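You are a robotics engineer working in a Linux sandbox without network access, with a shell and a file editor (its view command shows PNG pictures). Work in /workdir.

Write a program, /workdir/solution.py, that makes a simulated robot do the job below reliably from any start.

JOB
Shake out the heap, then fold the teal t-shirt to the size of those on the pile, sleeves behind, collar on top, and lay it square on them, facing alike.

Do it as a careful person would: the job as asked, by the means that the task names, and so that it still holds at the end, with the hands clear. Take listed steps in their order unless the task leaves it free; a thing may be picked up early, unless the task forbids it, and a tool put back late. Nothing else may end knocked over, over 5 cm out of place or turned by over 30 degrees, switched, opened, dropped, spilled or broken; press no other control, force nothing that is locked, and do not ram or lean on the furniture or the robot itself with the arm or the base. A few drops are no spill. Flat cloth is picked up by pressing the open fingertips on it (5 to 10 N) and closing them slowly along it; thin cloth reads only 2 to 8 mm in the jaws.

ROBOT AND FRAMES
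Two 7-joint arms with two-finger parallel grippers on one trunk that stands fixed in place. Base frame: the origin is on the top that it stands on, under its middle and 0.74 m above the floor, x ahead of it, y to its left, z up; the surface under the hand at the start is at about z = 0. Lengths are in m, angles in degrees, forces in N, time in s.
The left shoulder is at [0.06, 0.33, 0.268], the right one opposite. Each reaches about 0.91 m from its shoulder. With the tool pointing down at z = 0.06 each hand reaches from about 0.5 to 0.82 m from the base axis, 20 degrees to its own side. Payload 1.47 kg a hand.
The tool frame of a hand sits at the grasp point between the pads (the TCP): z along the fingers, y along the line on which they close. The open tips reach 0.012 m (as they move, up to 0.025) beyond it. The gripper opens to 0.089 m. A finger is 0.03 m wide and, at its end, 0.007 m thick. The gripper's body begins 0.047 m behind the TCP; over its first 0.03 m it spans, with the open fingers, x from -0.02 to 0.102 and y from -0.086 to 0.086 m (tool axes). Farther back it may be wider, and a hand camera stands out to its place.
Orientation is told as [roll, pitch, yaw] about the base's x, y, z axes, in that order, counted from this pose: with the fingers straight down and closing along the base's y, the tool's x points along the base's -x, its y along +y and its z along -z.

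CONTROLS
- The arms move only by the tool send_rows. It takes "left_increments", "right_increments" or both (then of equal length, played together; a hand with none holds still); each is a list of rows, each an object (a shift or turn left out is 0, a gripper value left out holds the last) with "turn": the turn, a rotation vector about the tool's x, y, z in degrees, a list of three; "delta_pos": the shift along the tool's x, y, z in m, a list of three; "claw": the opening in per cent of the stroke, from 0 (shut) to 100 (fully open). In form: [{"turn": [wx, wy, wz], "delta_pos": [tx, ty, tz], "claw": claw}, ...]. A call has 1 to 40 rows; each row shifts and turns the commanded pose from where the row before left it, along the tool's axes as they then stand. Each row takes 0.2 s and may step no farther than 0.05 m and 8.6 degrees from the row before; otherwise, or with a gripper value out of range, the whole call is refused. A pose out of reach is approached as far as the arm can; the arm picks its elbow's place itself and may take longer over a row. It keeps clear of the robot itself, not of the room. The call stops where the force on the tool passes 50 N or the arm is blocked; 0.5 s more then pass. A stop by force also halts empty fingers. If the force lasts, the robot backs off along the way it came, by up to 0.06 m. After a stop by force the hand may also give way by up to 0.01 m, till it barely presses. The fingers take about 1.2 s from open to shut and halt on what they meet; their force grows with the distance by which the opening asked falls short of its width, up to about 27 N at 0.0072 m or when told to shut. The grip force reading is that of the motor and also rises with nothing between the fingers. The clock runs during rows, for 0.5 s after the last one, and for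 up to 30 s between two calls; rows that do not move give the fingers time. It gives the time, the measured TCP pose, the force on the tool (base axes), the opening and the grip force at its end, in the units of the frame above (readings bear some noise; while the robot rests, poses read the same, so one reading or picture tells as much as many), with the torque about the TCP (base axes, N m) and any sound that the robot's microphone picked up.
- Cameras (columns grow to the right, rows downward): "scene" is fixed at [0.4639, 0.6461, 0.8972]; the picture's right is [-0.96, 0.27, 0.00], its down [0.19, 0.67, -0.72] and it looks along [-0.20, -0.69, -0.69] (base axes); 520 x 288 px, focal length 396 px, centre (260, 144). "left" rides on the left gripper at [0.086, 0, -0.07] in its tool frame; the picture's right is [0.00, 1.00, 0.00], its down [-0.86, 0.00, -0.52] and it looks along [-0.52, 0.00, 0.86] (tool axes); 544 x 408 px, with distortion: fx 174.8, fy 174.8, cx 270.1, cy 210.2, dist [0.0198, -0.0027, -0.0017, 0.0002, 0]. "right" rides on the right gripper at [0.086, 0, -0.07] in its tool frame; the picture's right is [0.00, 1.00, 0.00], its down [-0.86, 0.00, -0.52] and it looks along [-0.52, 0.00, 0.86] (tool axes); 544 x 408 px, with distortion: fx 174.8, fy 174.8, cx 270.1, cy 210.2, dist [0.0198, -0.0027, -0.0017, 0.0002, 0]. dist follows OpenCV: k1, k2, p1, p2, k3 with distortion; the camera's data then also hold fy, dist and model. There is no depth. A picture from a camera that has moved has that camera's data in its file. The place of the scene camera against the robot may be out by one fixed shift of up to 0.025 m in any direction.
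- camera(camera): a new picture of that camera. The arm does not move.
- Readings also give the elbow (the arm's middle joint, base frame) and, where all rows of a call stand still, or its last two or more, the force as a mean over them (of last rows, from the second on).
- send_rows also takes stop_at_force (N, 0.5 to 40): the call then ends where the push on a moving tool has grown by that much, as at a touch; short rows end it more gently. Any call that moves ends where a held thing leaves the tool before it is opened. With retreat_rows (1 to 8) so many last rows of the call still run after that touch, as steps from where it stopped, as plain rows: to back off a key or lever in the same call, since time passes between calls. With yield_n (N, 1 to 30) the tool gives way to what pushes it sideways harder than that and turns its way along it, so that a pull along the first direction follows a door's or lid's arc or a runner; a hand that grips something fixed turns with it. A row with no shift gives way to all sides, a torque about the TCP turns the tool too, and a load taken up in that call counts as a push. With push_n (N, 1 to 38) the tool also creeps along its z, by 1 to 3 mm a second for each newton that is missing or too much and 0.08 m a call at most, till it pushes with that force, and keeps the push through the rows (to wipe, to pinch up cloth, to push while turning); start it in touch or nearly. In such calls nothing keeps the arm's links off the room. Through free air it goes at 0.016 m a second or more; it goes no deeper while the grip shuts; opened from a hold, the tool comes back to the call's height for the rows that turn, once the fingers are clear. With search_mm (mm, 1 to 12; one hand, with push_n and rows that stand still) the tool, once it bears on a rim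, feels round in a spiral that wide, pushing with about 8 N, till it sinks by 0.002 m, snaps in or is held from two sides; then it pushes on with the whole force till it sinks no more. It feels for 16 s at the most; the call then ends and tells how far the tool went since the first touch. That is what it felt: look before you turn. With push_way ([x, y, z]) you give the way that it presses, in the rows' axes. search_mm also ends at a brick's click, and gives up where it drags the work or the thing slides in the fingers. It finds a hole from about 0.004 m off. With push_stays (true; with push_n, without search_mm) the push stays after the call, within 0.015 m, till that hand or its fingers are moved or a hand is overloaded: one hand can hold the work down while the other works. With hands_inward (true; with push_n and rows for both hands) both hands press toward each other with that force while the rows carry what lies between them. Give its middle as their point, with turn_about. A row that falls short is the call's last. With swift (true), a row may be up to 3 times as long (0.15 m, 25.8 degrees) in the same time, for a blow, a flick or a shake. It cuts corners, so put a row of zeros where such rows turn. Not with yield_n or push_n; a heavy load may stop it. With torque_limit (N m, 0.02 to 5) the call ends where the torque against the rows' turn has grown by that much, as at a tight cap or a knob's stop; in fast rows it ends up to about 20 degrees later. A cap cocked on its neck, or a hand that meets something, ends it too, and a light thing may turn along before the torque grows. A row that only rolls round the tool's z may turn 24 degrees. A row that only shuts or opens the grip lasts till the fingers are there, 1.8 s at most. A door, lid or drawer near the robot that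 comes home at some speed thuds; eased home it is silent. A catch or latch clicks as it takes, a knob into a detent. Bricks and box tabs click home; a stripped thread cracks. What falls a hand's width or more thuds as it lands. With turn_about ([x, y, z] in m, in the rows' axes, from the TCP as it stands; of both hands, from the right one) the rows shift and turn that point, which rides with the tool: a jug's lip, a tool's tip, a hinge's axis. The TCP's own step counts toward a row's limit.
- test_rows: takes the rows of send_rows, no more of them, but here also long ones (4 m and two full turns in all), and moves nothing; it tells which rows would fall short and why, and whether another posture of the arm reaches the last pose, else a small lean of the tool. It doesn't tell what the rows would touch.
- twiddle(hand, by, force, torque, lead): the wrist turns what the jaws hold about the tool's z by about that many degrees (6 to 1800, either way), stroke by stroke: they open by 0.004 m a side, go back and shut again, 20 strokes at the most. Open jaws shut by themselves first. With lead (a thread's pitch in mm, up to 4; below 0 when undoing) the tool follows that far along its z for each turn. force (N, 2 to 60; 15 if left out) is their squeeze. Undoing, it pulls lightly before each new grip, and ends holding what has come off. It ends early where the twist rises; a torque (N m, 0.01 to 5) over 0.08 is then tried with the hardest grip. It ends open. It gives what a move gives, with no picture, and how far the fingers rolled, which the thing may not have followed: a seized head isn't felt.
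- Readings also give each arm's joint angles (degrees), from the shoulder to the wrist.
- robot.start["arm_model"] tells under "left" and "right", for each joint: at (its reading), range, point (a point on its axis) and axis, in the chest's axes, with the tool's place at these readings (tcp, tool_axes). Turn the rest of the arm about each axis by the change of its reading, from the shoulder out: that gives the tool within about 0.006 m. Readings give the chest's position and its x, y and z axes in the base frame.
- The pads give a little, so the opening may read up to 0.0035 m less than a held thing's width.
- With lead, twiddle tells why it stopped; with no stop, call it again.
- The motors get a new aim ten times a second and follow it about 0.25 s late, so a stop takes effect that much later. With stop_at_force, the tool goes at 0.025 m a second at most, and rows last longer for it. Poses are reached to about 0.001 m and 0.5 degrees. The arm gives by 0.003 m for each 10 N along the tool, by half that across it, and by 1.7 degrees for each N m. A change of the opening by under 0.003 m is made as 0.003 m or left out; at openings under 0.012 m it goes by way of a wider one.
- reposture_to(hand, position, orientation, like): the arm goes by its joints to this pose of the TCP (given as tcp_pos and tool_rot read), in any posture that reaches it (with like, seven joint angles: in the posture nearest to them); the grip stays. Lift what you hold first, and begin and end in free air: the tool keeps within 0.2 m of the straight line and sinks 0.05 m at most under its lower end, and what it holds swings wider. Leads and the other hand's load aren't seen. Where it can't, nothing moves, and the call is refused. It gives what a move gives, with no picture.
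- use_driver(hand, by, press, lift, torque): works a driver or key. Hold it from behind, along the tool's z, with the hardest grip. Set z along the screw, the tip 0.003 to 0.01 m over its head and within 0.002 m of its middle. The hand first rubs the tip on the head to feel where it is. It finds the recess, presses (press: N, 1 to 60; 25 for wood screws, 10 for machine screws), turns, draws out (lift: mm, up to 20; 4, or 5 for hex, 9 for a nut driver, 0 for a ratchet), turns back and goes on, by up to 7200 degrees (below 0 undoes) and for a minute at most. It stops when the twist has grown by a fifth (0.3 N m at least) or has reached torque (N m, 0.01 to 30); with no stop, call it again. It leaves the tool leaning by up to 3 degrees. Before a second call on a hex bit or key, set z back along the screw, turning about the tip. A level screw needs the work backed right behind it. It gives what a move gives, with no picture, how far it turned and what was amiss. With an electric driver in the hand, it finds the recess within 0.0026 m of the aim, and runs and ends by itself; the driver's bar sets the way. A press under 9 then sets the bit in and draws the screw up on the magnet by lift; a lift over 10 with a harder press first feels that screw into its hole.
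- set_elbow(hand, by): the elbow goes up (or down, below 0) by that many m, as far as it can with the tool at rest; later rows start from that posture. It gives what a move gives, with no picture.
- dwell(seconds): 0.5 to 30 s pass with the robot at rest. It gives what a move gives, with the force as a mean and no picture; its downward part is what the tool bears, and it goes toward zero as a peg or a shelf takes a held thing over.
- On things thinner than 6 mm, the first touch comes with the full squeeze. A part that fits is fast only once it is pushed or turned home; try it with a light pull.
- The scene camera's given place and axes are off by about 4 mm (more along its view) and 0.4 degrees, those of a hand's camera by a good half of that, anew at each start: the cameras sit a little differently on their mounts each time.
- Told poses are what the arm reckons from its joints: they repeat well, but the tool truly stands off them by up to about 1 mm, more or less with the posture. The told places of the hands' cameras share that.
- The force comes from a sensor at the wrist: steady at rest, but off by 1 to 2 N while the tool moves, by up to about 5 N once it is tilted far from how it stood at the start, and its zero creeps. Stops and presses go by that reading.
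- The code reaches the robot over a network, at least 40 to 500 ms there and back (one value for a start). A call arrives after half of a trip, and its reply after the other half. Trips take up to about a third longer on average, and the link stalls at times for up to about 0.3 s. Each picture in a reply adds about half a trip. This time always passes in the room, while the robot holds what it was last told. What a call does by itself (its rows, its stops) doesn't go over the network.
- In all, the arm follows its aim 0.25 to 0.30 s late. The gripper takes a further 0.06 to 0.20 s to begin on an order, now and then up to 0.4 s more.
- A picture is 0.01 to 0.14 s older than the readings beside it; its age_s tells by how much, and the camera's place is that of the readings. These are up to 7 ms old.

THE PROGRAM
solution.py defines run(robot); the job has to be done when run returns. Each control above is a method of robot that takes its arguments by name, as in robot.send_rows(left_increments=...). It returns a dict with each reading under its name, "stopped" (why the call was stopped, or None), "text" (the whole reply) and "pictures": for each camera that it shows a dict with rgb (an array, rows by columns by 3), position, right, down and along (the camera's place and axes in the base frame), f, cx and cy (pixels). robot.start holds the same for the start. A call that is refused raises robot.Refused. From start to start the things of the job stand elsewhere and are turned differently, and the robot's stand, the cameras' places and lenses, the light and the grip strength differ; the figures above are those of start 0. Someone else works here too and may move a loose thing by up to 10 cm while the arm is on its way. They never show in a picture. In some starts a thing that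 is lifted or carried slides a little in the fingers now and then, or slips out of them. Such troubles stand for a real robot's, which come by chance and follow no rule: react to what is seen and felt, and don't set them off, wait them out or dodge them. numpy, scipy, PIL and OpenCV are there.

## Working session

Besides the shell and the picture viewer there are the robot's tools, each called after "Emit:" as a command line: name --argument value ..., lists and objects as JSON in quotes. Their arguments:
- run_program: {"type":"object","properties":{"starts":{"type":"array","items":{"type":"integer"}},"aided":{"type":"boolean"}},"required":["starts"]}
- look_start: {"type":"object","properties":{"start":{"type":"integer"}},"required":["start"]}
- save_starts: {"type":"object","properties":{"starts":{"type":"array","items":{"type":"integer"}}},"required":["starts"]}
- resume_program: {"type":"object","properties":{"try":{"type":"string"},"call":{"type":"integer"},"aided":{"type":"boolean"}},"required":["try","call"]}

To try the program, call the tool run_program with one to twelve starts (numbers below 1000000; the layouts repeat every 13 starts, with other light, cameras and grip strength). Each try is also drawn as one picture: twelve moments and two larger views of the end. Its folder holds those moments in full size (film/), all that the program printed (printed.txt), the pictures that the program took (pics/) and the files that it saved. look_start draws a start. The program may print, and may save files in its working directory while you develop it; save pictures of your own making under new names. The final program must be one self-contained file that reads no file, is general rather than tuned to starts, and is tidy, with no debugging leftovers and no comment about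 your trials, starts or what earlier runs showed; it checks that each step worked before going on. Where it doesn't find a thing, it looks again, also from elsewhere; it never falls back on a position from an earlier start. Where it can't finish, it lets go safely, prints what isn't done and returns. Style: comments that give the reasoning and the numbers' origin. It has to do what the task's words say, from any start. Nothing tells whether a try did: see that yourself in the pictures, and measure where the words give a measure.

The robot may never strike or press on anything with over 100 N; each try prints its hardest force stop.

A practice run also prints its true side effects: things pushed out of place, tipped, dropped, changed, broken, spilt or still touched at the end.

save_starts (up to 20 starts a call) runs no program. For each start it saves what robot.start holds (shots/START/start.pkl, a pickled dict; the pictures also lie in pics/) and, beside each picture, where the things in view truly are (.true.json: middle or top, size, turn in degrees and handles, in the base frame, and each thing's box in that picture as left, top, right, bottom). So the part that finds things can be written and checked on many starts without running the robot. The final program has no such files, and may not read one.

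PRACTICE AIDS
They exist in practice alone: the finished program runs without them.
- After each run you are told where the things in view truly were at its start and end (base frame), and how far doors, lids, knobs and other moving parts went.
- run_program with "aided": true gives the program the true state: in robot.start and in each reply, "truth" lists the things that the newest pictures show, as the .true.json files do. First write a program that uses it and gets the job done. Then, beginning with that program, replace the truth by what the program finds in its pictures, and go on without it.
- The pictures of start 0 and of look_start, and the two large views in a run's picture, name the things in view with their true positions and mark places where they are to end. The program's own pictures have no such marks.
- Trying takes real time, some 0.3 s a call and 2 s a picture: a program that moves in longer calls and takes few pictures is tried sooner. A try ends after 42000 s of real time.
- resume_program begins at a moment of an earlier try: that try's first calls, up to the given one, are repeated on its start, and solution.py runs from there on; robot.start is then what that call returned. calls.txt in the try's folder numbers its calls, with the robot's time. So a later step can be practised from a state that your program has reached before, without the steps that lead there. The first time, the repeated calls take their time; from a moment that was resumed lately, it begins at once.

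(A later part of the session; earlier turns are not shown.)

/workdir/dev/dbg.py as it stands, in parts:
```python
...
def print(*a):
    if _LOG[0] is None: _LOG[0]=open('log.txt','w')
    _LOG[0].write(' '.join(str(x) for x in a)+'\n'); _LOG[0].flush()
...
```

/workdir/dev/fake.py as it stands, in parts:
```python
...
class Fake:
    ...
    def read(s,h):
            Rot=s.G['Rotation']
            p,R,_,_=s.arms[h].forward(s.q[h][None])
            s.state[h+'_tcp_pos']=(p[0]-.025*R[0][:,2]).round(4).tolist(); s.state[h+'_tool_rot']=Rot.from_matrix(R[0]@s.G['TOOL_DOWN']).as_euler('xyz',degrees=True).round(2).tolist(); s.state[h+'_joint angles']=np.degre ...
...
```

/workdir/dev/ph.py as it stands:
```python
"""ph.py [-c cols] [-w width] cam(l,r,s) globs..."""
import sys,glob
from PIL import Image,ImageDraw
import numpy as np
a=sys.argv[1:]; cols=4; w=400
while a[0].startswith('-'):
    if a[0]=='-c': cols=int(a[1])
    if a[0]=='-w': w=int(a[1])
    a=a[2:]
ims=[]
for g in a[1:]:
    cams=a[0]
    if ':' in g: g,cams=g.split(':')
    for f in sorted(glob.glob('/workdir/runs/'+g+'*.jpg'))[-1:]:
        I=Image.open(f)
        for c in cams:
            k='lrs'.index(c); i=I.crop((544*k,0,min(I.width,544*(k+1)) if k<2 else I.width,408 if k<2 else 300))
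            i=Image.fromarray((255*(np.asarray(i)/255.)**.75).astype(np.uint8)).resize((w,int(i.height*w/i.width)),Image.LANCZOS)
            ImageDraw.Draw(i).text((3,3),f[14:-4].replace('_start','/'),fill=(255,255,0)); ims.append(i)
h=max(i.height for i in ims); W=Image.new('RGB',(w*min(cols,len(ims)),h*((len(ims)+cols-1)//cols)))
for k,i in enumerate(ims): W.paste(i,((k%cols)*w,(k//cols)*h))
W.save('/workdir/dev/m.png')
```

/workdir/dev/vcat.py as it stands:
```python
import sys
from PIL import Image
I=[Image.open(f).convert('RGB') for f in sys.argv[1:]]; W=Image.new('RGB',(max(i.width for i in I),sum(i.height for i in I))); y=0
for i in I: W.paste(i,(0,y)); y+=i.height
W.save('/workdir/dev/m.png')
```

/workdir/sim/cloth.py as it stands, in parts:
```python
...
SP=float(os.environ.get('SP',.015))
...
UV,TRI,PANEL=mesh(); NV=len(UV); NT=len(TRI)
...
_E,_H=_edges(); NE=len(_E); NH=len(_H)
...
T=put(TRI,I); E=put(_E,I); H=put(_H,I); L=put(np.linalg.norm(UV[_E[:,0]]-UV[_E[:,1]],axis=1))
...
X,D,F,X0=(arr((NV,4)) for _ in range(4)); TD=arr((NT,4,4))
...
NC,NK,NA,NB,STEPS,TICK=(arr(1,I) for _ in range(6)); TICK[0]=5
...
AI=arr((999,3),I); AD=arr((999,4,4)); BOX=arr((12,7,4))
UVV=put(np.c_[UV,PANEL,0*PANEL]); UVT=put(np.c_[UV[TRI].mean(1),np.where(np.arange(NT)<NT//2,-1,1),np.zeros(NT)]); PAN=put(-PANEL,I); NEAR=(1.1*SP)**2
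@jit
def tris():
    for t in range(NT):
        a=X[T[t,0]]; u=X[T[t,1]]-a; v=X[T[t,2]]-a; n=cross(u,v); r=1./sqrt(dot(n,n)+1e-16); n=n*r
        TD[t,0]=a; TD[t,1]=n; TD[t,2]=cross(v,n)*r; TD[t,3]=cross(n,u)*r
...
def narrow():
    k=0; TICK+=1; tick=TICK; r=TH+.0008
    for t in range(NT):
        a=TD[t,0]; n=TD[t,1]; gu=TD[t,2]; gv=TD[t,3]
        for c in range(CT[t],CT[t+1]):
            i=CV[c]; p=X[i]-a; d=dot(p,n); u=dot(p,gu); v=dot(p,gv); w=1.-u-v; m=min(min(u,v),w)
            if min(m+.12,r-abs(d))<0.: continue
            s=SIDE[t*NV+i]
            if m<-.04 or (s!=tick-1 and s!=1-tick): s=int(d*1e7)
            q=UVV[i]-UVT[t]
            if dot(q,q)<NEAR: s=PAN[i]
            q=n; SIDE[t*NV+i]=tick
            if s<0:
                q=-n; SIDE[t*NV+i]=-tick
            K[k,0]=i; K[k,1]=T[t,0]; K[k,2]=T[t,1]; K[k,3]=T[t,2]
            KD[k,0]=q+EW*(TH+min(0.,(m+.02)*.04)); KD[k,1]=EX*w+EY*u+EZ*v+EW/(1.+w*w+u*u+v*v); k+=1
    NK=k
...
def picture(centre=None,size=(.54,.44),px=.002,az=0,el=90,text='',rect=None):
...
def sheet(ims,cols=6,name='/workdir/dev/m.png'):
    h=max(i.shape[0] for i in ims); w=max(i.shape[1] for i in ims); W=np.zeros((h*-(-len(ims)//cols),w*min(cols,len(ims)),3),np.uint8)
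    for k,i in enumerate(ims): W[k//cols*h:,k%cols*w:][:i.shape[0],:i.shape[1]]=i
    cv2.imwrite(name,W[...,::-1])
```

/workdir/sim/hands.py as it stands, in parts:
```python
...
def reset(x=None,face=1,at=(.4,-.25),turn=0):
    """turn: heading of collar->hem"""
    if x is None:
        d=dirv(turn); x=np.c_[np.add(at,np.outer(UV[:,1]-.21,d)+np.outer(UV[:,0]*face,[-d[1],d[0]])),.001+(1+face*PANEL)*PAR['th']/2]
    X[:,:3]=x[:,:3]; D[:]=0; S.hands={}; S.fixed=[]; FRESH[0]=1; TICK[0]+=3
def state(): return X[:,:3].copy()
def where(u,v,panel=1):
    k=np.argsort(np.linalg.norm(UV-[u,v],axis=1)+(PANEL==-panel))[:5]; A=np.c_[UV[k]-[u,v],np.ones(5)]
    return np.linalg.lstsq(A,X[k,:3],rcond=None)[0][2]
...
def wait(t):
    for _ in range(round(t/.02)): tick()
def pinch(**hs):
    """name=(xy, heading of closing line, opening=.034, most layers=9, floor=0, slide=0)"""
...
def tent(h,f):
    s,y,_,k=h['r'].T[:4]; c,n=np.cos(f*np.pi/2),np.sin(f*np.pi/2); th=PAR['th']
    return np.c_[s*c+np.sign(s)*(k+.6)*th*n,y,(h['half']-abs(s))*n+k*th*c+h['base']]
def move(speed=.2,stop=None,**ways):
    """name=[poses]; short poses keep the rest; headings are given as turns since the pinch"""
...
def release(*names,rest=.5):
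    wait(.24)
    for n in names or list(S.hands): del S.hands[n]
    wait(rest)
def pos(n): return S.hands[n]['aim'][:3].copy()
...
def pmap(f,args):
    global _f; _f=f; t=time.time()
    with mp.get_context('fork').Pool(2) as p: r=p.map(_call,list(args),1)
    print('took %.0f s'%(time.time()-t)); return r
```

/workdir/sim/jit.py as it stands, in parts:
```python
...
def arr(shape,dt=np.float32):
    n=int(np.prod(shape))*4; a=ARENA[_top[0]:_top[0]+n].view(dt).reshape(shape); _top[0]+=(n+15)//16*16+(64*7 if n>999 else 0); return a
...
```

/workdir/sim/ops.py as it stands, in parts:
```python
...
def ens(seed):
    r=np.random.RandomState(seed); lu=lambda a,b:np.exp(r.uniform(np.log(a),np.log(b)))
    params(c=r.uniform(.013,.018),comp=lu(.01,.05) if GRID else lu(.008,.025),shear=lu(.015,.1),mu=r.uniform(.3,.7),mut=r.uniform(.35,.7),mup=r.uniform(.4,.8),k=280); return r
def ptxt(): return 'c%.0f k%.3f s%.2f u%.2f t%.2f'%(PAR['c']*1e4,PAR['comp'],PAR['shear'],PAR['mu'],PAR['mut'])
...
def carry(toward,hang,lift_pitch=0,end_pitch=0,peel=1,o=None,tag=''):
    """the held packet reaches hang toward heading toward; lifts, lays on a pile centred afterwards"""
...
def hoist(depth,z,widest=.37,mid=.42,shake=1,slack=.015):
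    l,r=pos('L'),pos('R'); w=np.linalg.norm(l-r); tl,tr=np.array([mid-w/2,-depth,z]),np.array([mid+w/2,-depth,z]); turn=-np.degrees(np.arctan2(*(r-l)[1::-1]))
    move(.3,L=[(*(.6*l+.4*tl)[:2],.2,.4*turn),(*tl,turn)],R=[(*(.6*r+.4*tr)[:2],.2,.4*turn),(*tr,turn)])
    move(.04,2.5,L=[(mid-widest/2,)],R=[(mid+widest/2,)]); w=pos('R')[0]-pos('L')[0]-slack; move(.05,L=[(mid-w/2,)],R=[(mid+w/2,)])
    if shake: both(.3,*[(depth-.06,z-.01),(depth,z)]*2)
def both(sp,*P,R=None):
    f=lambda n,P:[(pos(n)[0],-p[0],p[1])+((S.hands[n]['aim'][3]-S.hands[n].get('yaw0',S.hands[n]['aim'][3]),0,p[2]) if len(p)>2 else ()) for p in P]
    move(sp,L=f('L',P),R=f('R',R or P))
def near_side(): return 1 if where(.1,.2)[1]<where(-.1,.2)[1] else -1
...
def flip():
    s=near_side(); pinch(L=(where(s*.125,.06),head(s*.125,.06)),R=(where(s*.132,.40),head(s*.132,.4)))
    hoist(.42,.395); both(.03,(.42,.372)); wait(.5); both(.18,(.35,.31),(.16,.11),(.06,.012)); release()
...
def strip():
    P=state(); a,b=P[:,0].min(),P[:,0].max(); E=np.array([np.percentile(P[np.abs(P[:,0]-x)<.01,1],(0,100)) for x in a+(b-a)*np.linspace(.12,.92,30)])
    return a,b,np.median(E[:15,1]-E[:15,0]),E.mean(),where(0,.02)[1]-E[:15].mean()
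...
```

View /workdir/dev/m.png

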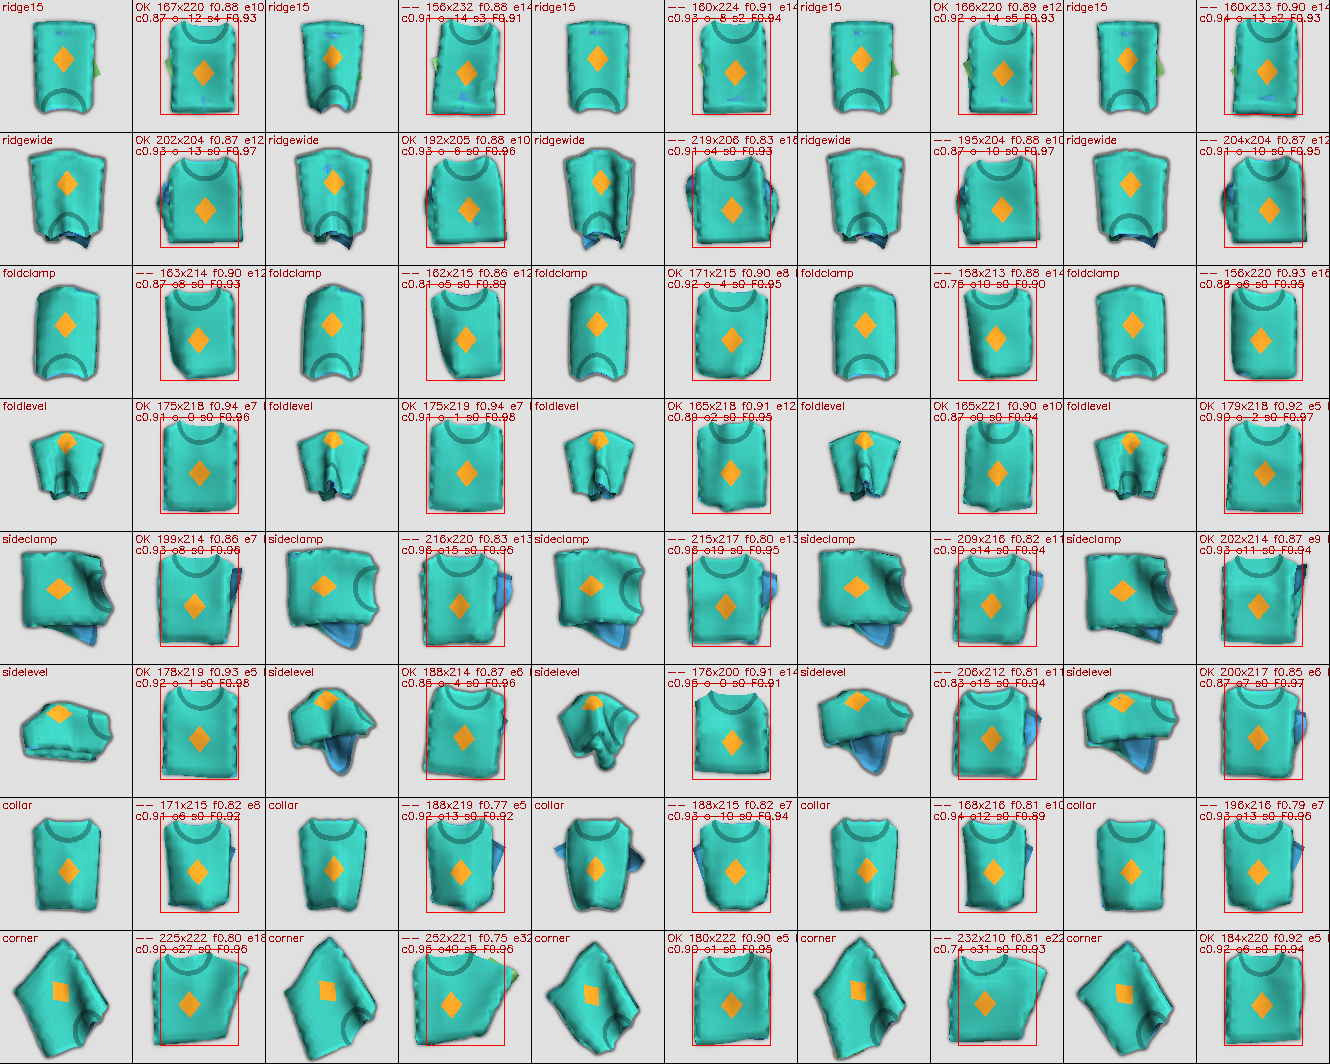

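```bash
cd /workdir/sim && cat >> ops.py <<'E'
def crease(s,x,xh,r,op=.034):
    n=lambda:r.normal(0,.003,3); pinch(L=(where(s*x,.048)+n(),90,op),R=(where(s*xh,.40)+n(),90,op))
def first(s,W,taper,r,start,end,o=None):
    """full lift, laid without turning over, from depth start to end"""
    x=W/2+.006; crease(s,x,x-taper,r); hang=.235+x; g=np.sign(end-start); hoist(start,hang+.035,.38,shake=0); both(.05,(start,hang+.012)); wait(.5)
    both(.16,(start+g*.07,hang-.05),(end-g*.15,.15),(end-g*.065,.06),(end,.015,g*35)); release()
def second(s,W,taper,r,h=.16,back=.15,drag=0,pitch=35):
    x=W/2+.006; crease(s,x,x-taper,r); l,q=pos('L'),pos('R'); g=np.sign(l[1]-where(0,.05)[1])
    way=lambda p,e:[(p[0]+e,p[1]-g*b,z,0,0,-g*a) for b,z,a in((.35*back,.65*h,0),(back,h,0),(.065-drag,.06,0),(-.012-drag,.015,pitch))]
    move(.14,L=way(l,-.002),R=way(q,.002)); release()
def stxt(): return 'w%.3f c%.3f h%.3f'%(strip()[2],strip()[4],X[:,2].max())
E
cat > c4.py <<'E'
from ops import *
import pickle
def run(seed):
    r=ens(seed); o=[]; reset(face=-1,at=(.42,-.26)); wait(.1); flip()
    first(near_side(),.175,.012,r,.04,.37); o.append(picture(size=(.48,.4),px=.0025,text=ptxt()))
    second(-near_side(),.175,.012,r); o+=[picture(size=(.48,.3),px=.0025,text=stxt()),picture(size=(.48,.3),px=.0025,el=-90)]; x=state()
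    a,b,w,y,_=strip(); pinch(R=((a+.22,y),0,.085)); carry(180,.18,0,-30,peel=0,o=o); del o[-2]
    return o,x
R=pmap(run,range(12)); sheet(sum([r[0] for r in R],[]),8); pickle.dump([r[1] for r in R],open('strips.pkl','wb'))
E
timeout 400 python3 c4.py
```

```text
took 46 s
```

View /workdir/dev/m.png

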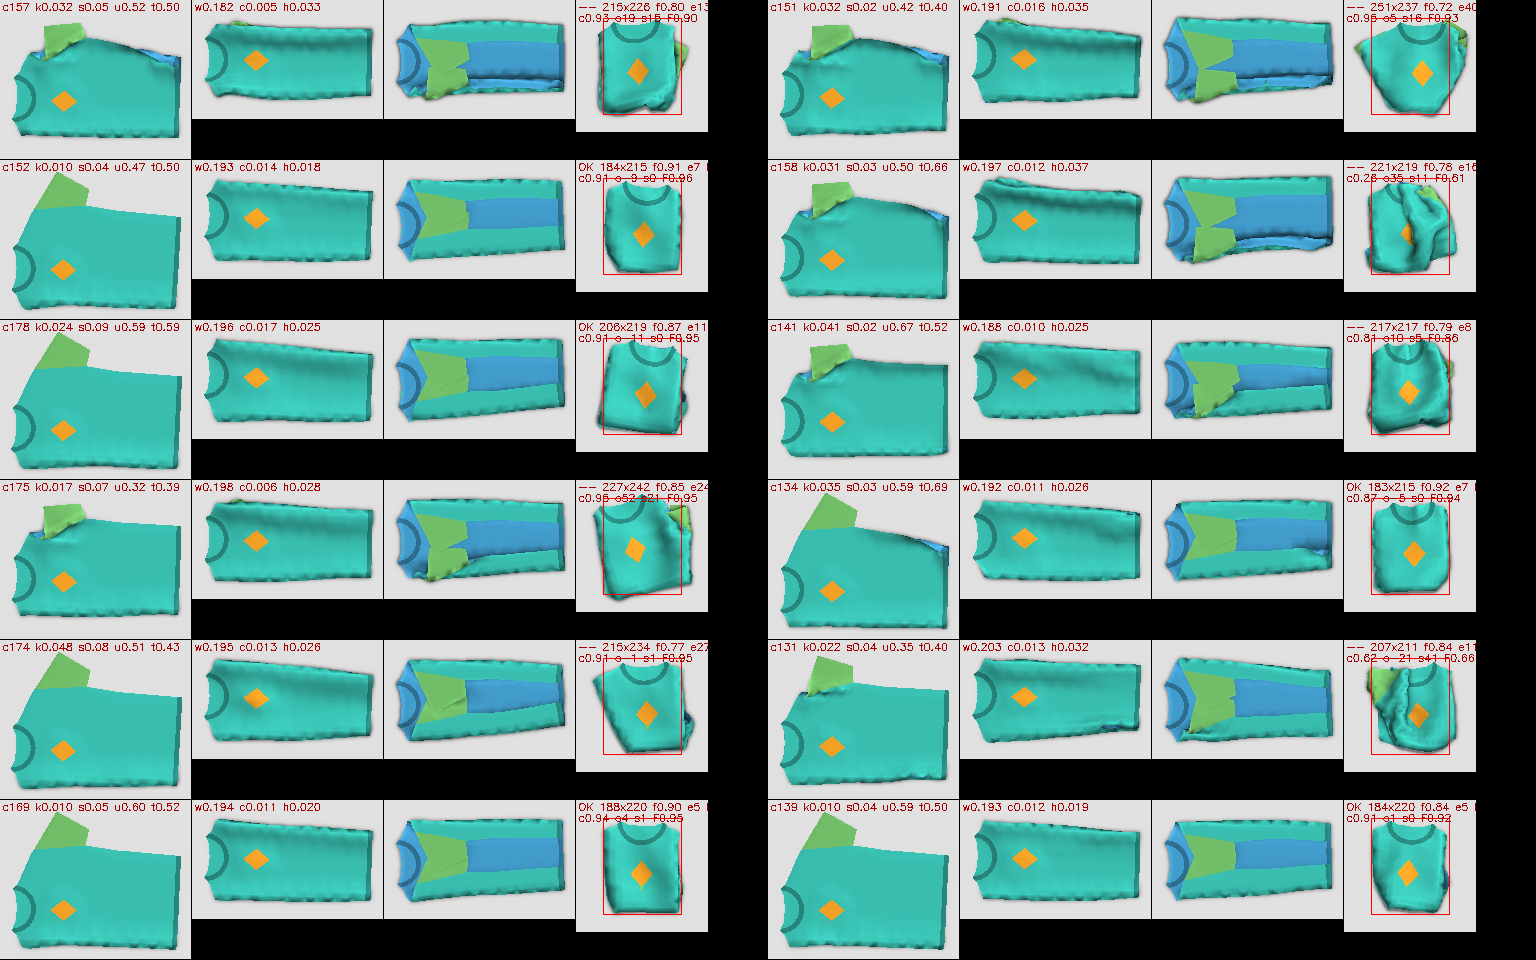

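```bash
cd /workdir/sim && cat > c5.py <<'E'
from ops import *
def run(seed):
    r=ens(seed); o=[]; reset(face=-1,at=(.42,-.26)); wait(.1); flip(); o.append(picture(size=(.48,.4),px=.0025,text=ptxt()))
    crease(near_side(),.093,.081,r); hoist(.3,.4,.38,shake=0); wait(1)
    o+=[picture(size=(.48,.4),px=.0025,el=0,az=180),picture(size=(.48,.4),px=.0025,el=0,az=-90)]
    both(.6,*[(.3,.52),(.3,.4)]*2); wait(1);  o+=[picture(size=(.48,.4),px=.0025,el=0,az=180)]
    return o
sheet(sum(pmap(run,[0,1,3,5,6,9]),[]),8)
E
timeout 400 python3 c5.py; cp ../dev/m.png ../dev/m0.png; cd ../dev;  python3 ph.py -c 4 -w 384 lrs 013_start15/v10 013_start15/v17:s 013_start19/v17 013_start16/v13:r; cp m.png m1.png; python3 vcat.py m0.png m1.png
```

```text
took 12 s
```

View /workdir/dev/m.png

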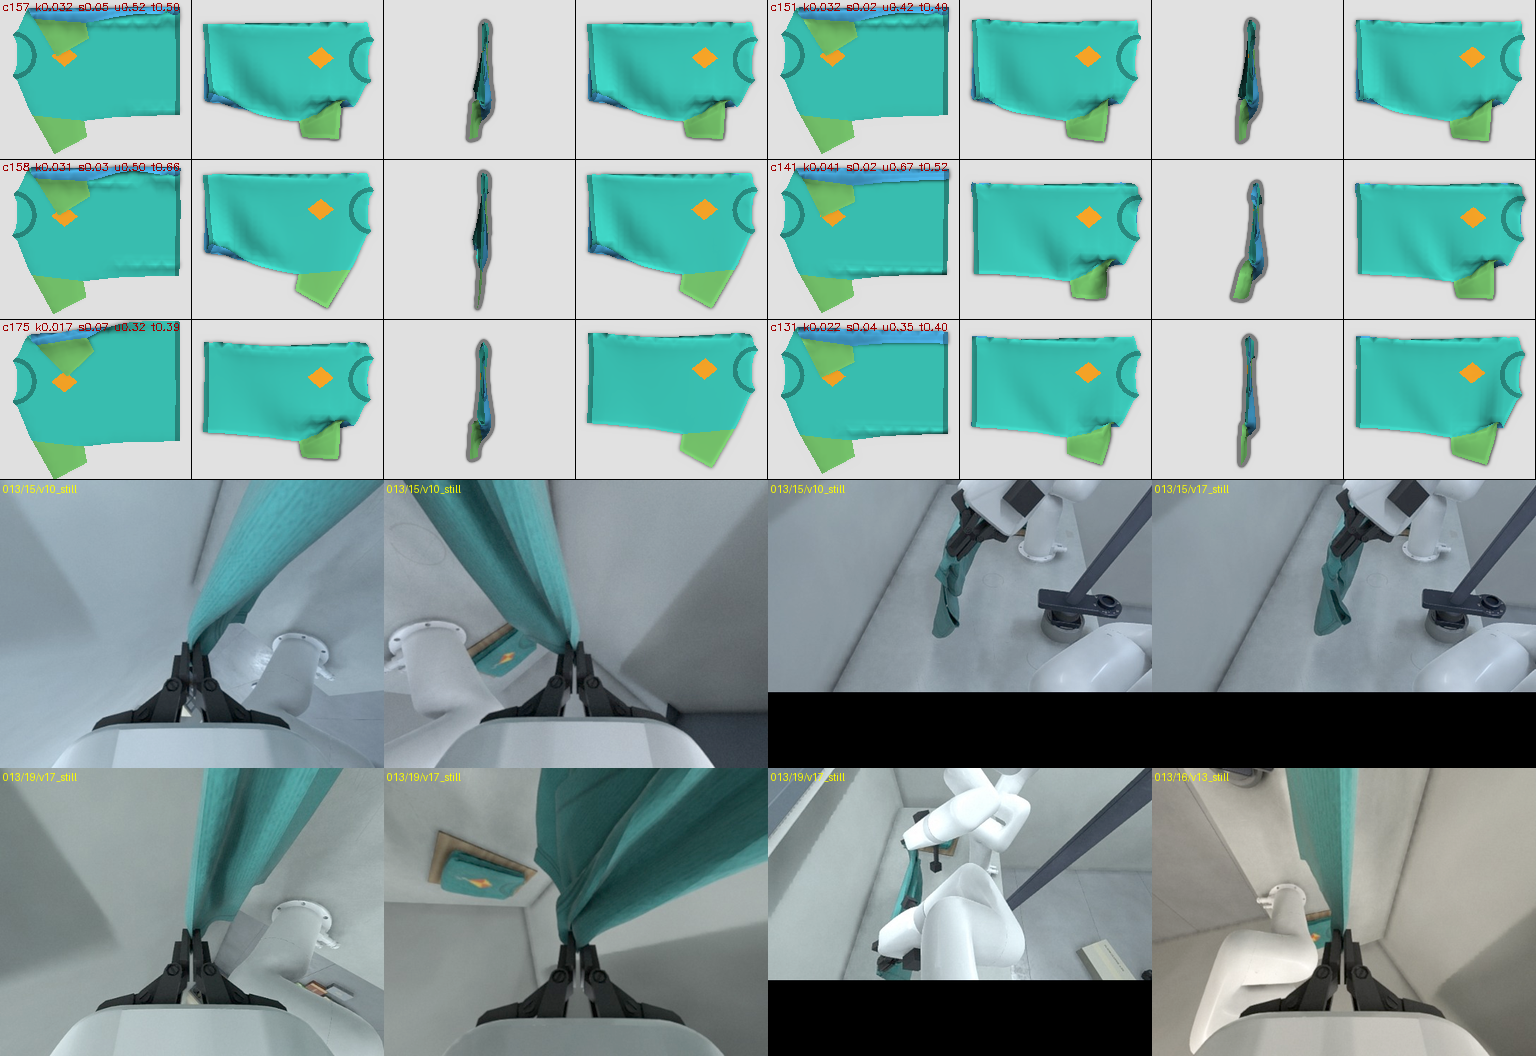

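```bash
cd /workdir/sim && cat >> cloth.py <<'E'
NX=arr(1,I); HIT=arr((9999,2),I)
@jit
def _cuts():
    NX=0
    for t in range(NT):
        o=TD[t,0]; n=TD[t,1]
        for j in range(NE):
            a=X[E[j,0]]-o
            if dot(a,a)<.002:
                b=X[E[j,1]]-o; da=dot(a,n); db=dot(b,n)
                if da*db<-1e-9:
                    p=a+(b-a)*da/(da-db); u=dot(p,TD[t,2]); v=dot(p,TD[t,3])
                    if min(min(u,v),1.-u-v)>.001 and NX<9999:
                        HIT[NX,0]=t; HIT[NX,1]=j; NX+=1
def cuts():
    tris(); _cuts(); h=HIT[:NX[0]]; d=np.linalg.norm(UV[TRI[h[:,0]]].mean(1)-UV[_E[h[:,1]]].mean(1),axis=1); return np.histogram(d,[0,.015,.03,.06,1])[0].tolist()
E
cat > c5.py <<'E'
from ops import *
def run(seed):
    r=ens(seed); o=[]; reset(face=-1,at=(.42,-.26)); wait(.1); flip(); c=[cuts()]
    crease(near_side(),.093,.081,r); c+=[cuts()]; hoist(.3,.4,.38,shake=0); wait(1); c+=[cuts()]
    p=where(-near_side()*0,0); s=1 if where(.1,.1)[2]<where(-.1,.1)[2] else -1; p=where(s*.125,.07)
    print(seed,c)
    return [picture(p,size=(.2,.2),px=.001,el=0,az=a) for a in(180,-90,0)]+[picture(p,size=(.2,.2),px=.001,el=-70)]
sheet(sum(pmap(run,[0,1,5,9]),[]),8)
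E
timeout 400 python3 c5.py
```

```text
0 [[4, 4, 18, 0], [37, 10, 28, 2], [13, 10, 26, 0]]
5 [[0, 0, 9, 0], [75, 38, 28, 2], [48, 35, 37, 5]]
1 [[5, 5, 22, 2], [59, 20, 32, 4], [28, 14, 13, 0]]
9 [[5, 3, 14, 1], [58, 38, 27, 3], [33, 33, 8, 0]]
took 7 s
```

View /workdir/dev/m.png

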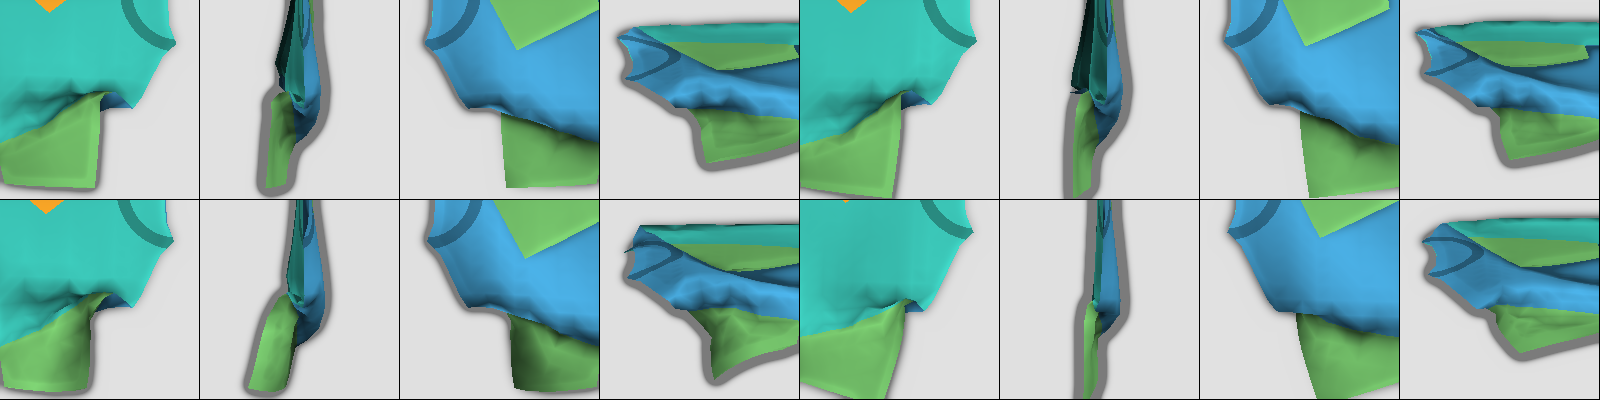

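```bash
cd /workdir/sim && python3 - <<'E'
s=open('cloth.py').read()
s=s.replace("            if dot(q,q)<NEAR: s=PAN[i]\n","            if dot(q*XY,q)<.0036:\n                if abs(q.z)>.5 or dot(VN[i],n)<0.: continue\n                if dot(q,q)<NEAR: s=PAN[i]\n")
s=s.replace("NEAR=(1.1*SP)**2","NEAR=(1.6*SP)**2; VN=arr((NV,4))")
s=s.replace("    k=0; TICK+=1;","    for i in range(NV): VN[i]=0.\n    for t in range(NT):\n        n=TD[t,1]; VN[T[t,0]]+=n; VN[T[t,1]]+=n; VN[T[t,2]]+=n\n    k=0; TICK+=1;")
open('cloth.py','w').write(s)
s=open('hands.py').read().replace("(k+.6)*th*n","(k+1.3)*th*n"); open('hands.py','w').write(s)
E
timeout 400 python3 c4.py
```

```text
took 47 s
```

View /workdir/dev/m.png

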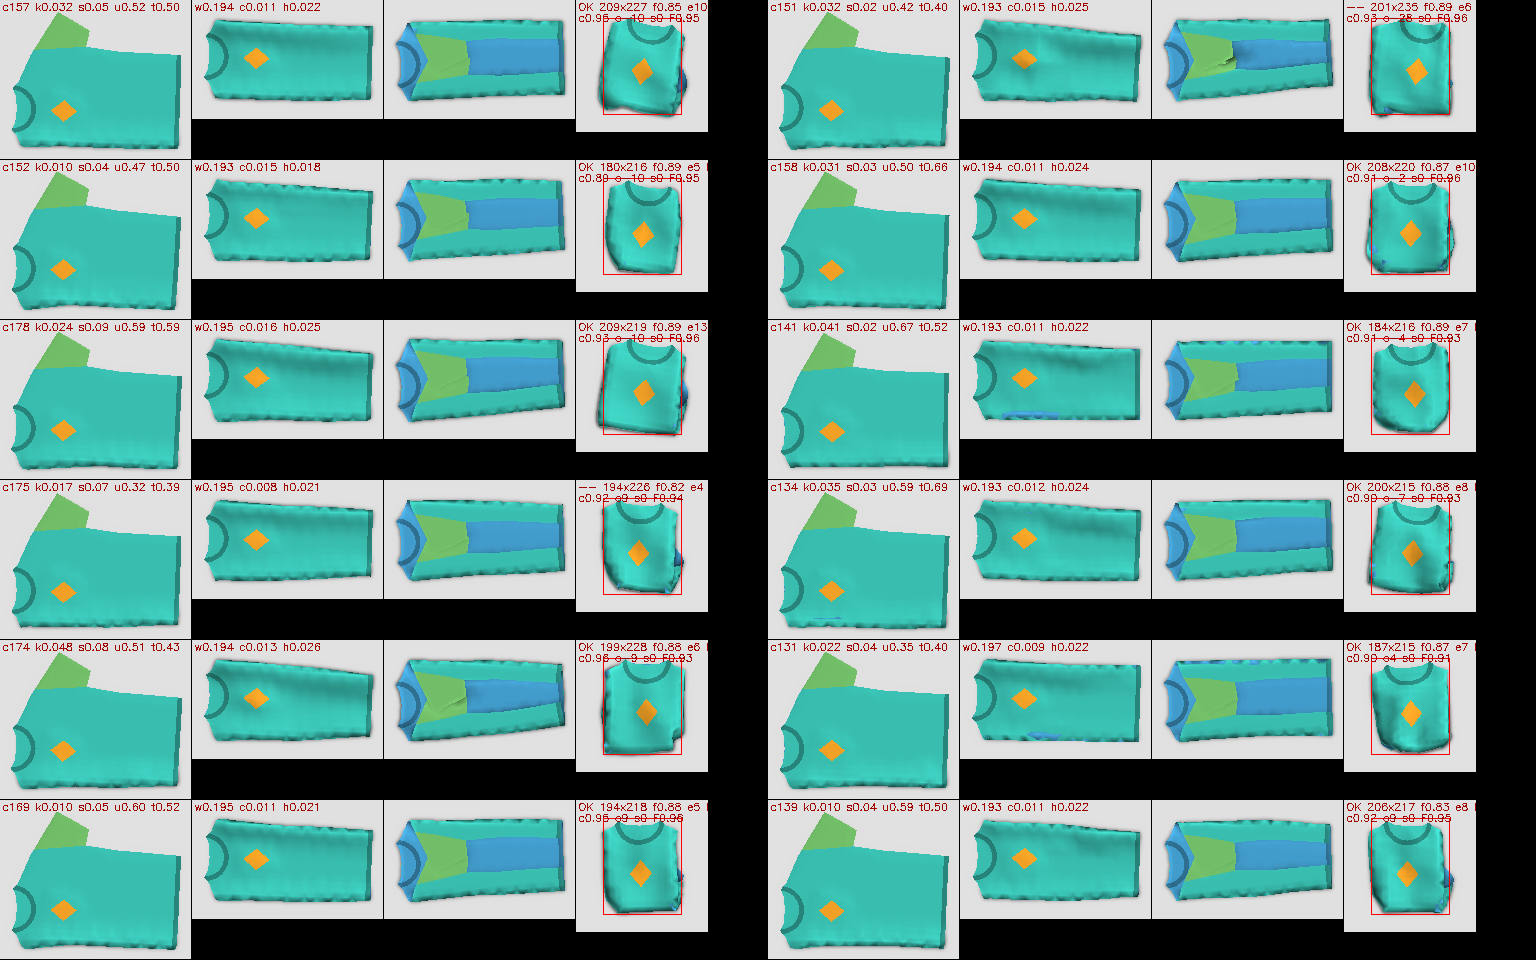

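```bash
cd /workdir/dev; python3 big.py -c 3 -p .0009 -s '(.42,.486)' 013_start16/v07_view 013_start16/v09_view 013_start16/v14_view 013_start25/v07_view 013_start25/v10_view 013_start19/v16_view; grep -h 'view cloth' ../runs/013_start{16,25,19}/log.txt | grep -E 'A0.1' | cut -d'|' -f2 | cut -c1-140
```

```text
 h (0.070 0.595 0.014) (0.302 0.585 0.012) (0.386 0.258 0.001) (0.158 0.274 0.006) n (0.163 0.170 0.002) open 0.79 top 0.031 -> v06_view
 h (0.070 0.595 0.014) (0.302 0.585 0.012) (0.386 0.258 0.001) (0.158 0.274 0.006) n (0.163 0.170 0.002) open 0.79 top 0.031 -> v07_view
 h (0.303 0.581 0.002) (0.085 0.588 0.009) (0.171 0.256 0.016) (0.323 0.291 0.001) n (0.140 0.186 0.002) open 0.72 top 0.04 -> v09_view
 h (0.064 0.581 0.007) (0.293 0.583 0.002) (0.364 0.265 0.001) (0.150 0.251 0.005) n (0.168 0.179 0.002) open 0.78 top 0.027 -> v11_view
 h (0.064 0.581 0.007) (0.293 0.583 0.002) (0.364 0.265 0.001) (0.150 0.251 0.005) n (0.168 0.179 0.002) open 0.78 top 0.027 -> v12_view
 h (0.306 0.577 0.002) (0.060 0.594 0.007) (0.168 0.257 0.008) (0.336 0.280 0.001) n (0.140 0.188 0.002) open 0.75 top 0.035 -> v14_view
 h (0.062 0.588 0.020) (0.326 0.557 0.002) (0.378 0.231 0.009) (0.160 0.258 0.015) n (0.157 0.155 0.002) open 0.82 top 0.027 -> v06_view
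 h (0.062 0.588 0.020) (0.326 0.557 0.002) (0.378 0.231 0.009) (0.160 0.258 0.015) n (0.157 0.155 0.002) open 0.82 top 0.027 -> v07_view
 h (0.308 0.575 0.003) (0.063 0.566 0.011) (0.159 0.246 0.013) (0.342 0.260 0.007) n (0.127 0.164 0.002) open 0.74 top 0.03 -> v09_view
 h (0.308 0.575 0.003) (0.063 0.566 0.011) (0.159 0.246 0.013) (0.342 0.260 0.007) n (0.127 0.164 0.002) open 0.74 top 0.03 -> v10_view
 h (0.034 0.230 0.008) (0.274 0.214 0.010) (0.383 0.518 0.007) (0.172 0.510 0.012) n (0.146 0.620 0.007) open 0.71 top 0.035 -> v15_view
 h (0.034 0.230 0.008) (0.274 0.214 0.010) (0.383 0.518 0.007) (0.172 0.510 0.012) n (0.146 0.620 0.007) open 0.71 top 0.035 -> v16_view
 h (0.287 0.214 0.011) (0.089 0.204 0.018) (0.169 0.518 0.013) (0.379 0.527 0.007) n (0.132 0.610 0.002) open 0.76 top 0.031 -> v18_view
 h (0.287 0.214 0.011) (0.089 0.204 0.018) (0.169 0.518 0.013) (0.379 0.527 0.007) n (0.132 0.610 0.002) open 0.76 top 0.031 -> v19_view
 h (0.320 0.215 0.003) (0.059 0.198 0.023) (0.164 0.521 0.011) (0.385 0.512 0.001) n (0.172 0.602 0.002) open 0.76 top 0.027 -> v07_view
 h (0.072 0.206 0.010) (0.312 0.223 0.002) (0.361 0.549 0.001) (0.164 0.527 0.010) n (0.130 0.616 0.002) open 0.77 top 0.029 -> v09_view
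 h (0.072 0.206 0.010) (0.312 0.223 0.002) (0.361 0.549 0.001) (0.164 0.527 0.010) n (0.130 0.616 0.002) open 0.77 top 0.029 -> v10_view
 h (0.303 0.215 0.002) (0.066 0.204 0.008) (0.166 0.536 0.009) (0.322 0.500 0.001) n (0.145 0.615 0.002) open 0.75 top 0.036 -> v12_view
 h (0.303 0.215 0.002) (0.066 0.204 0.008) (0.166 0.536 0.009) (0.322 0.500 0.001) n (0.145 0.615 0.002) open 0.75 top 0.036 -> v13_view
 h (0.053 0.208 0.014) (0.282 0.216 0.002) (0.316 0.524 0.001) (0.134 0.540 0.005) n (0.137 0.616 0.004) open 0.74 top 0.034 -> v15_view
 h (0.053 0.208 0.014) (0.282 0.216 0.002) (0.316 0.524 0.001) (0.134 0.540 0.005) n (0.137 0.616 0.004) open 0.74 top 0.034 -> v16_view
```

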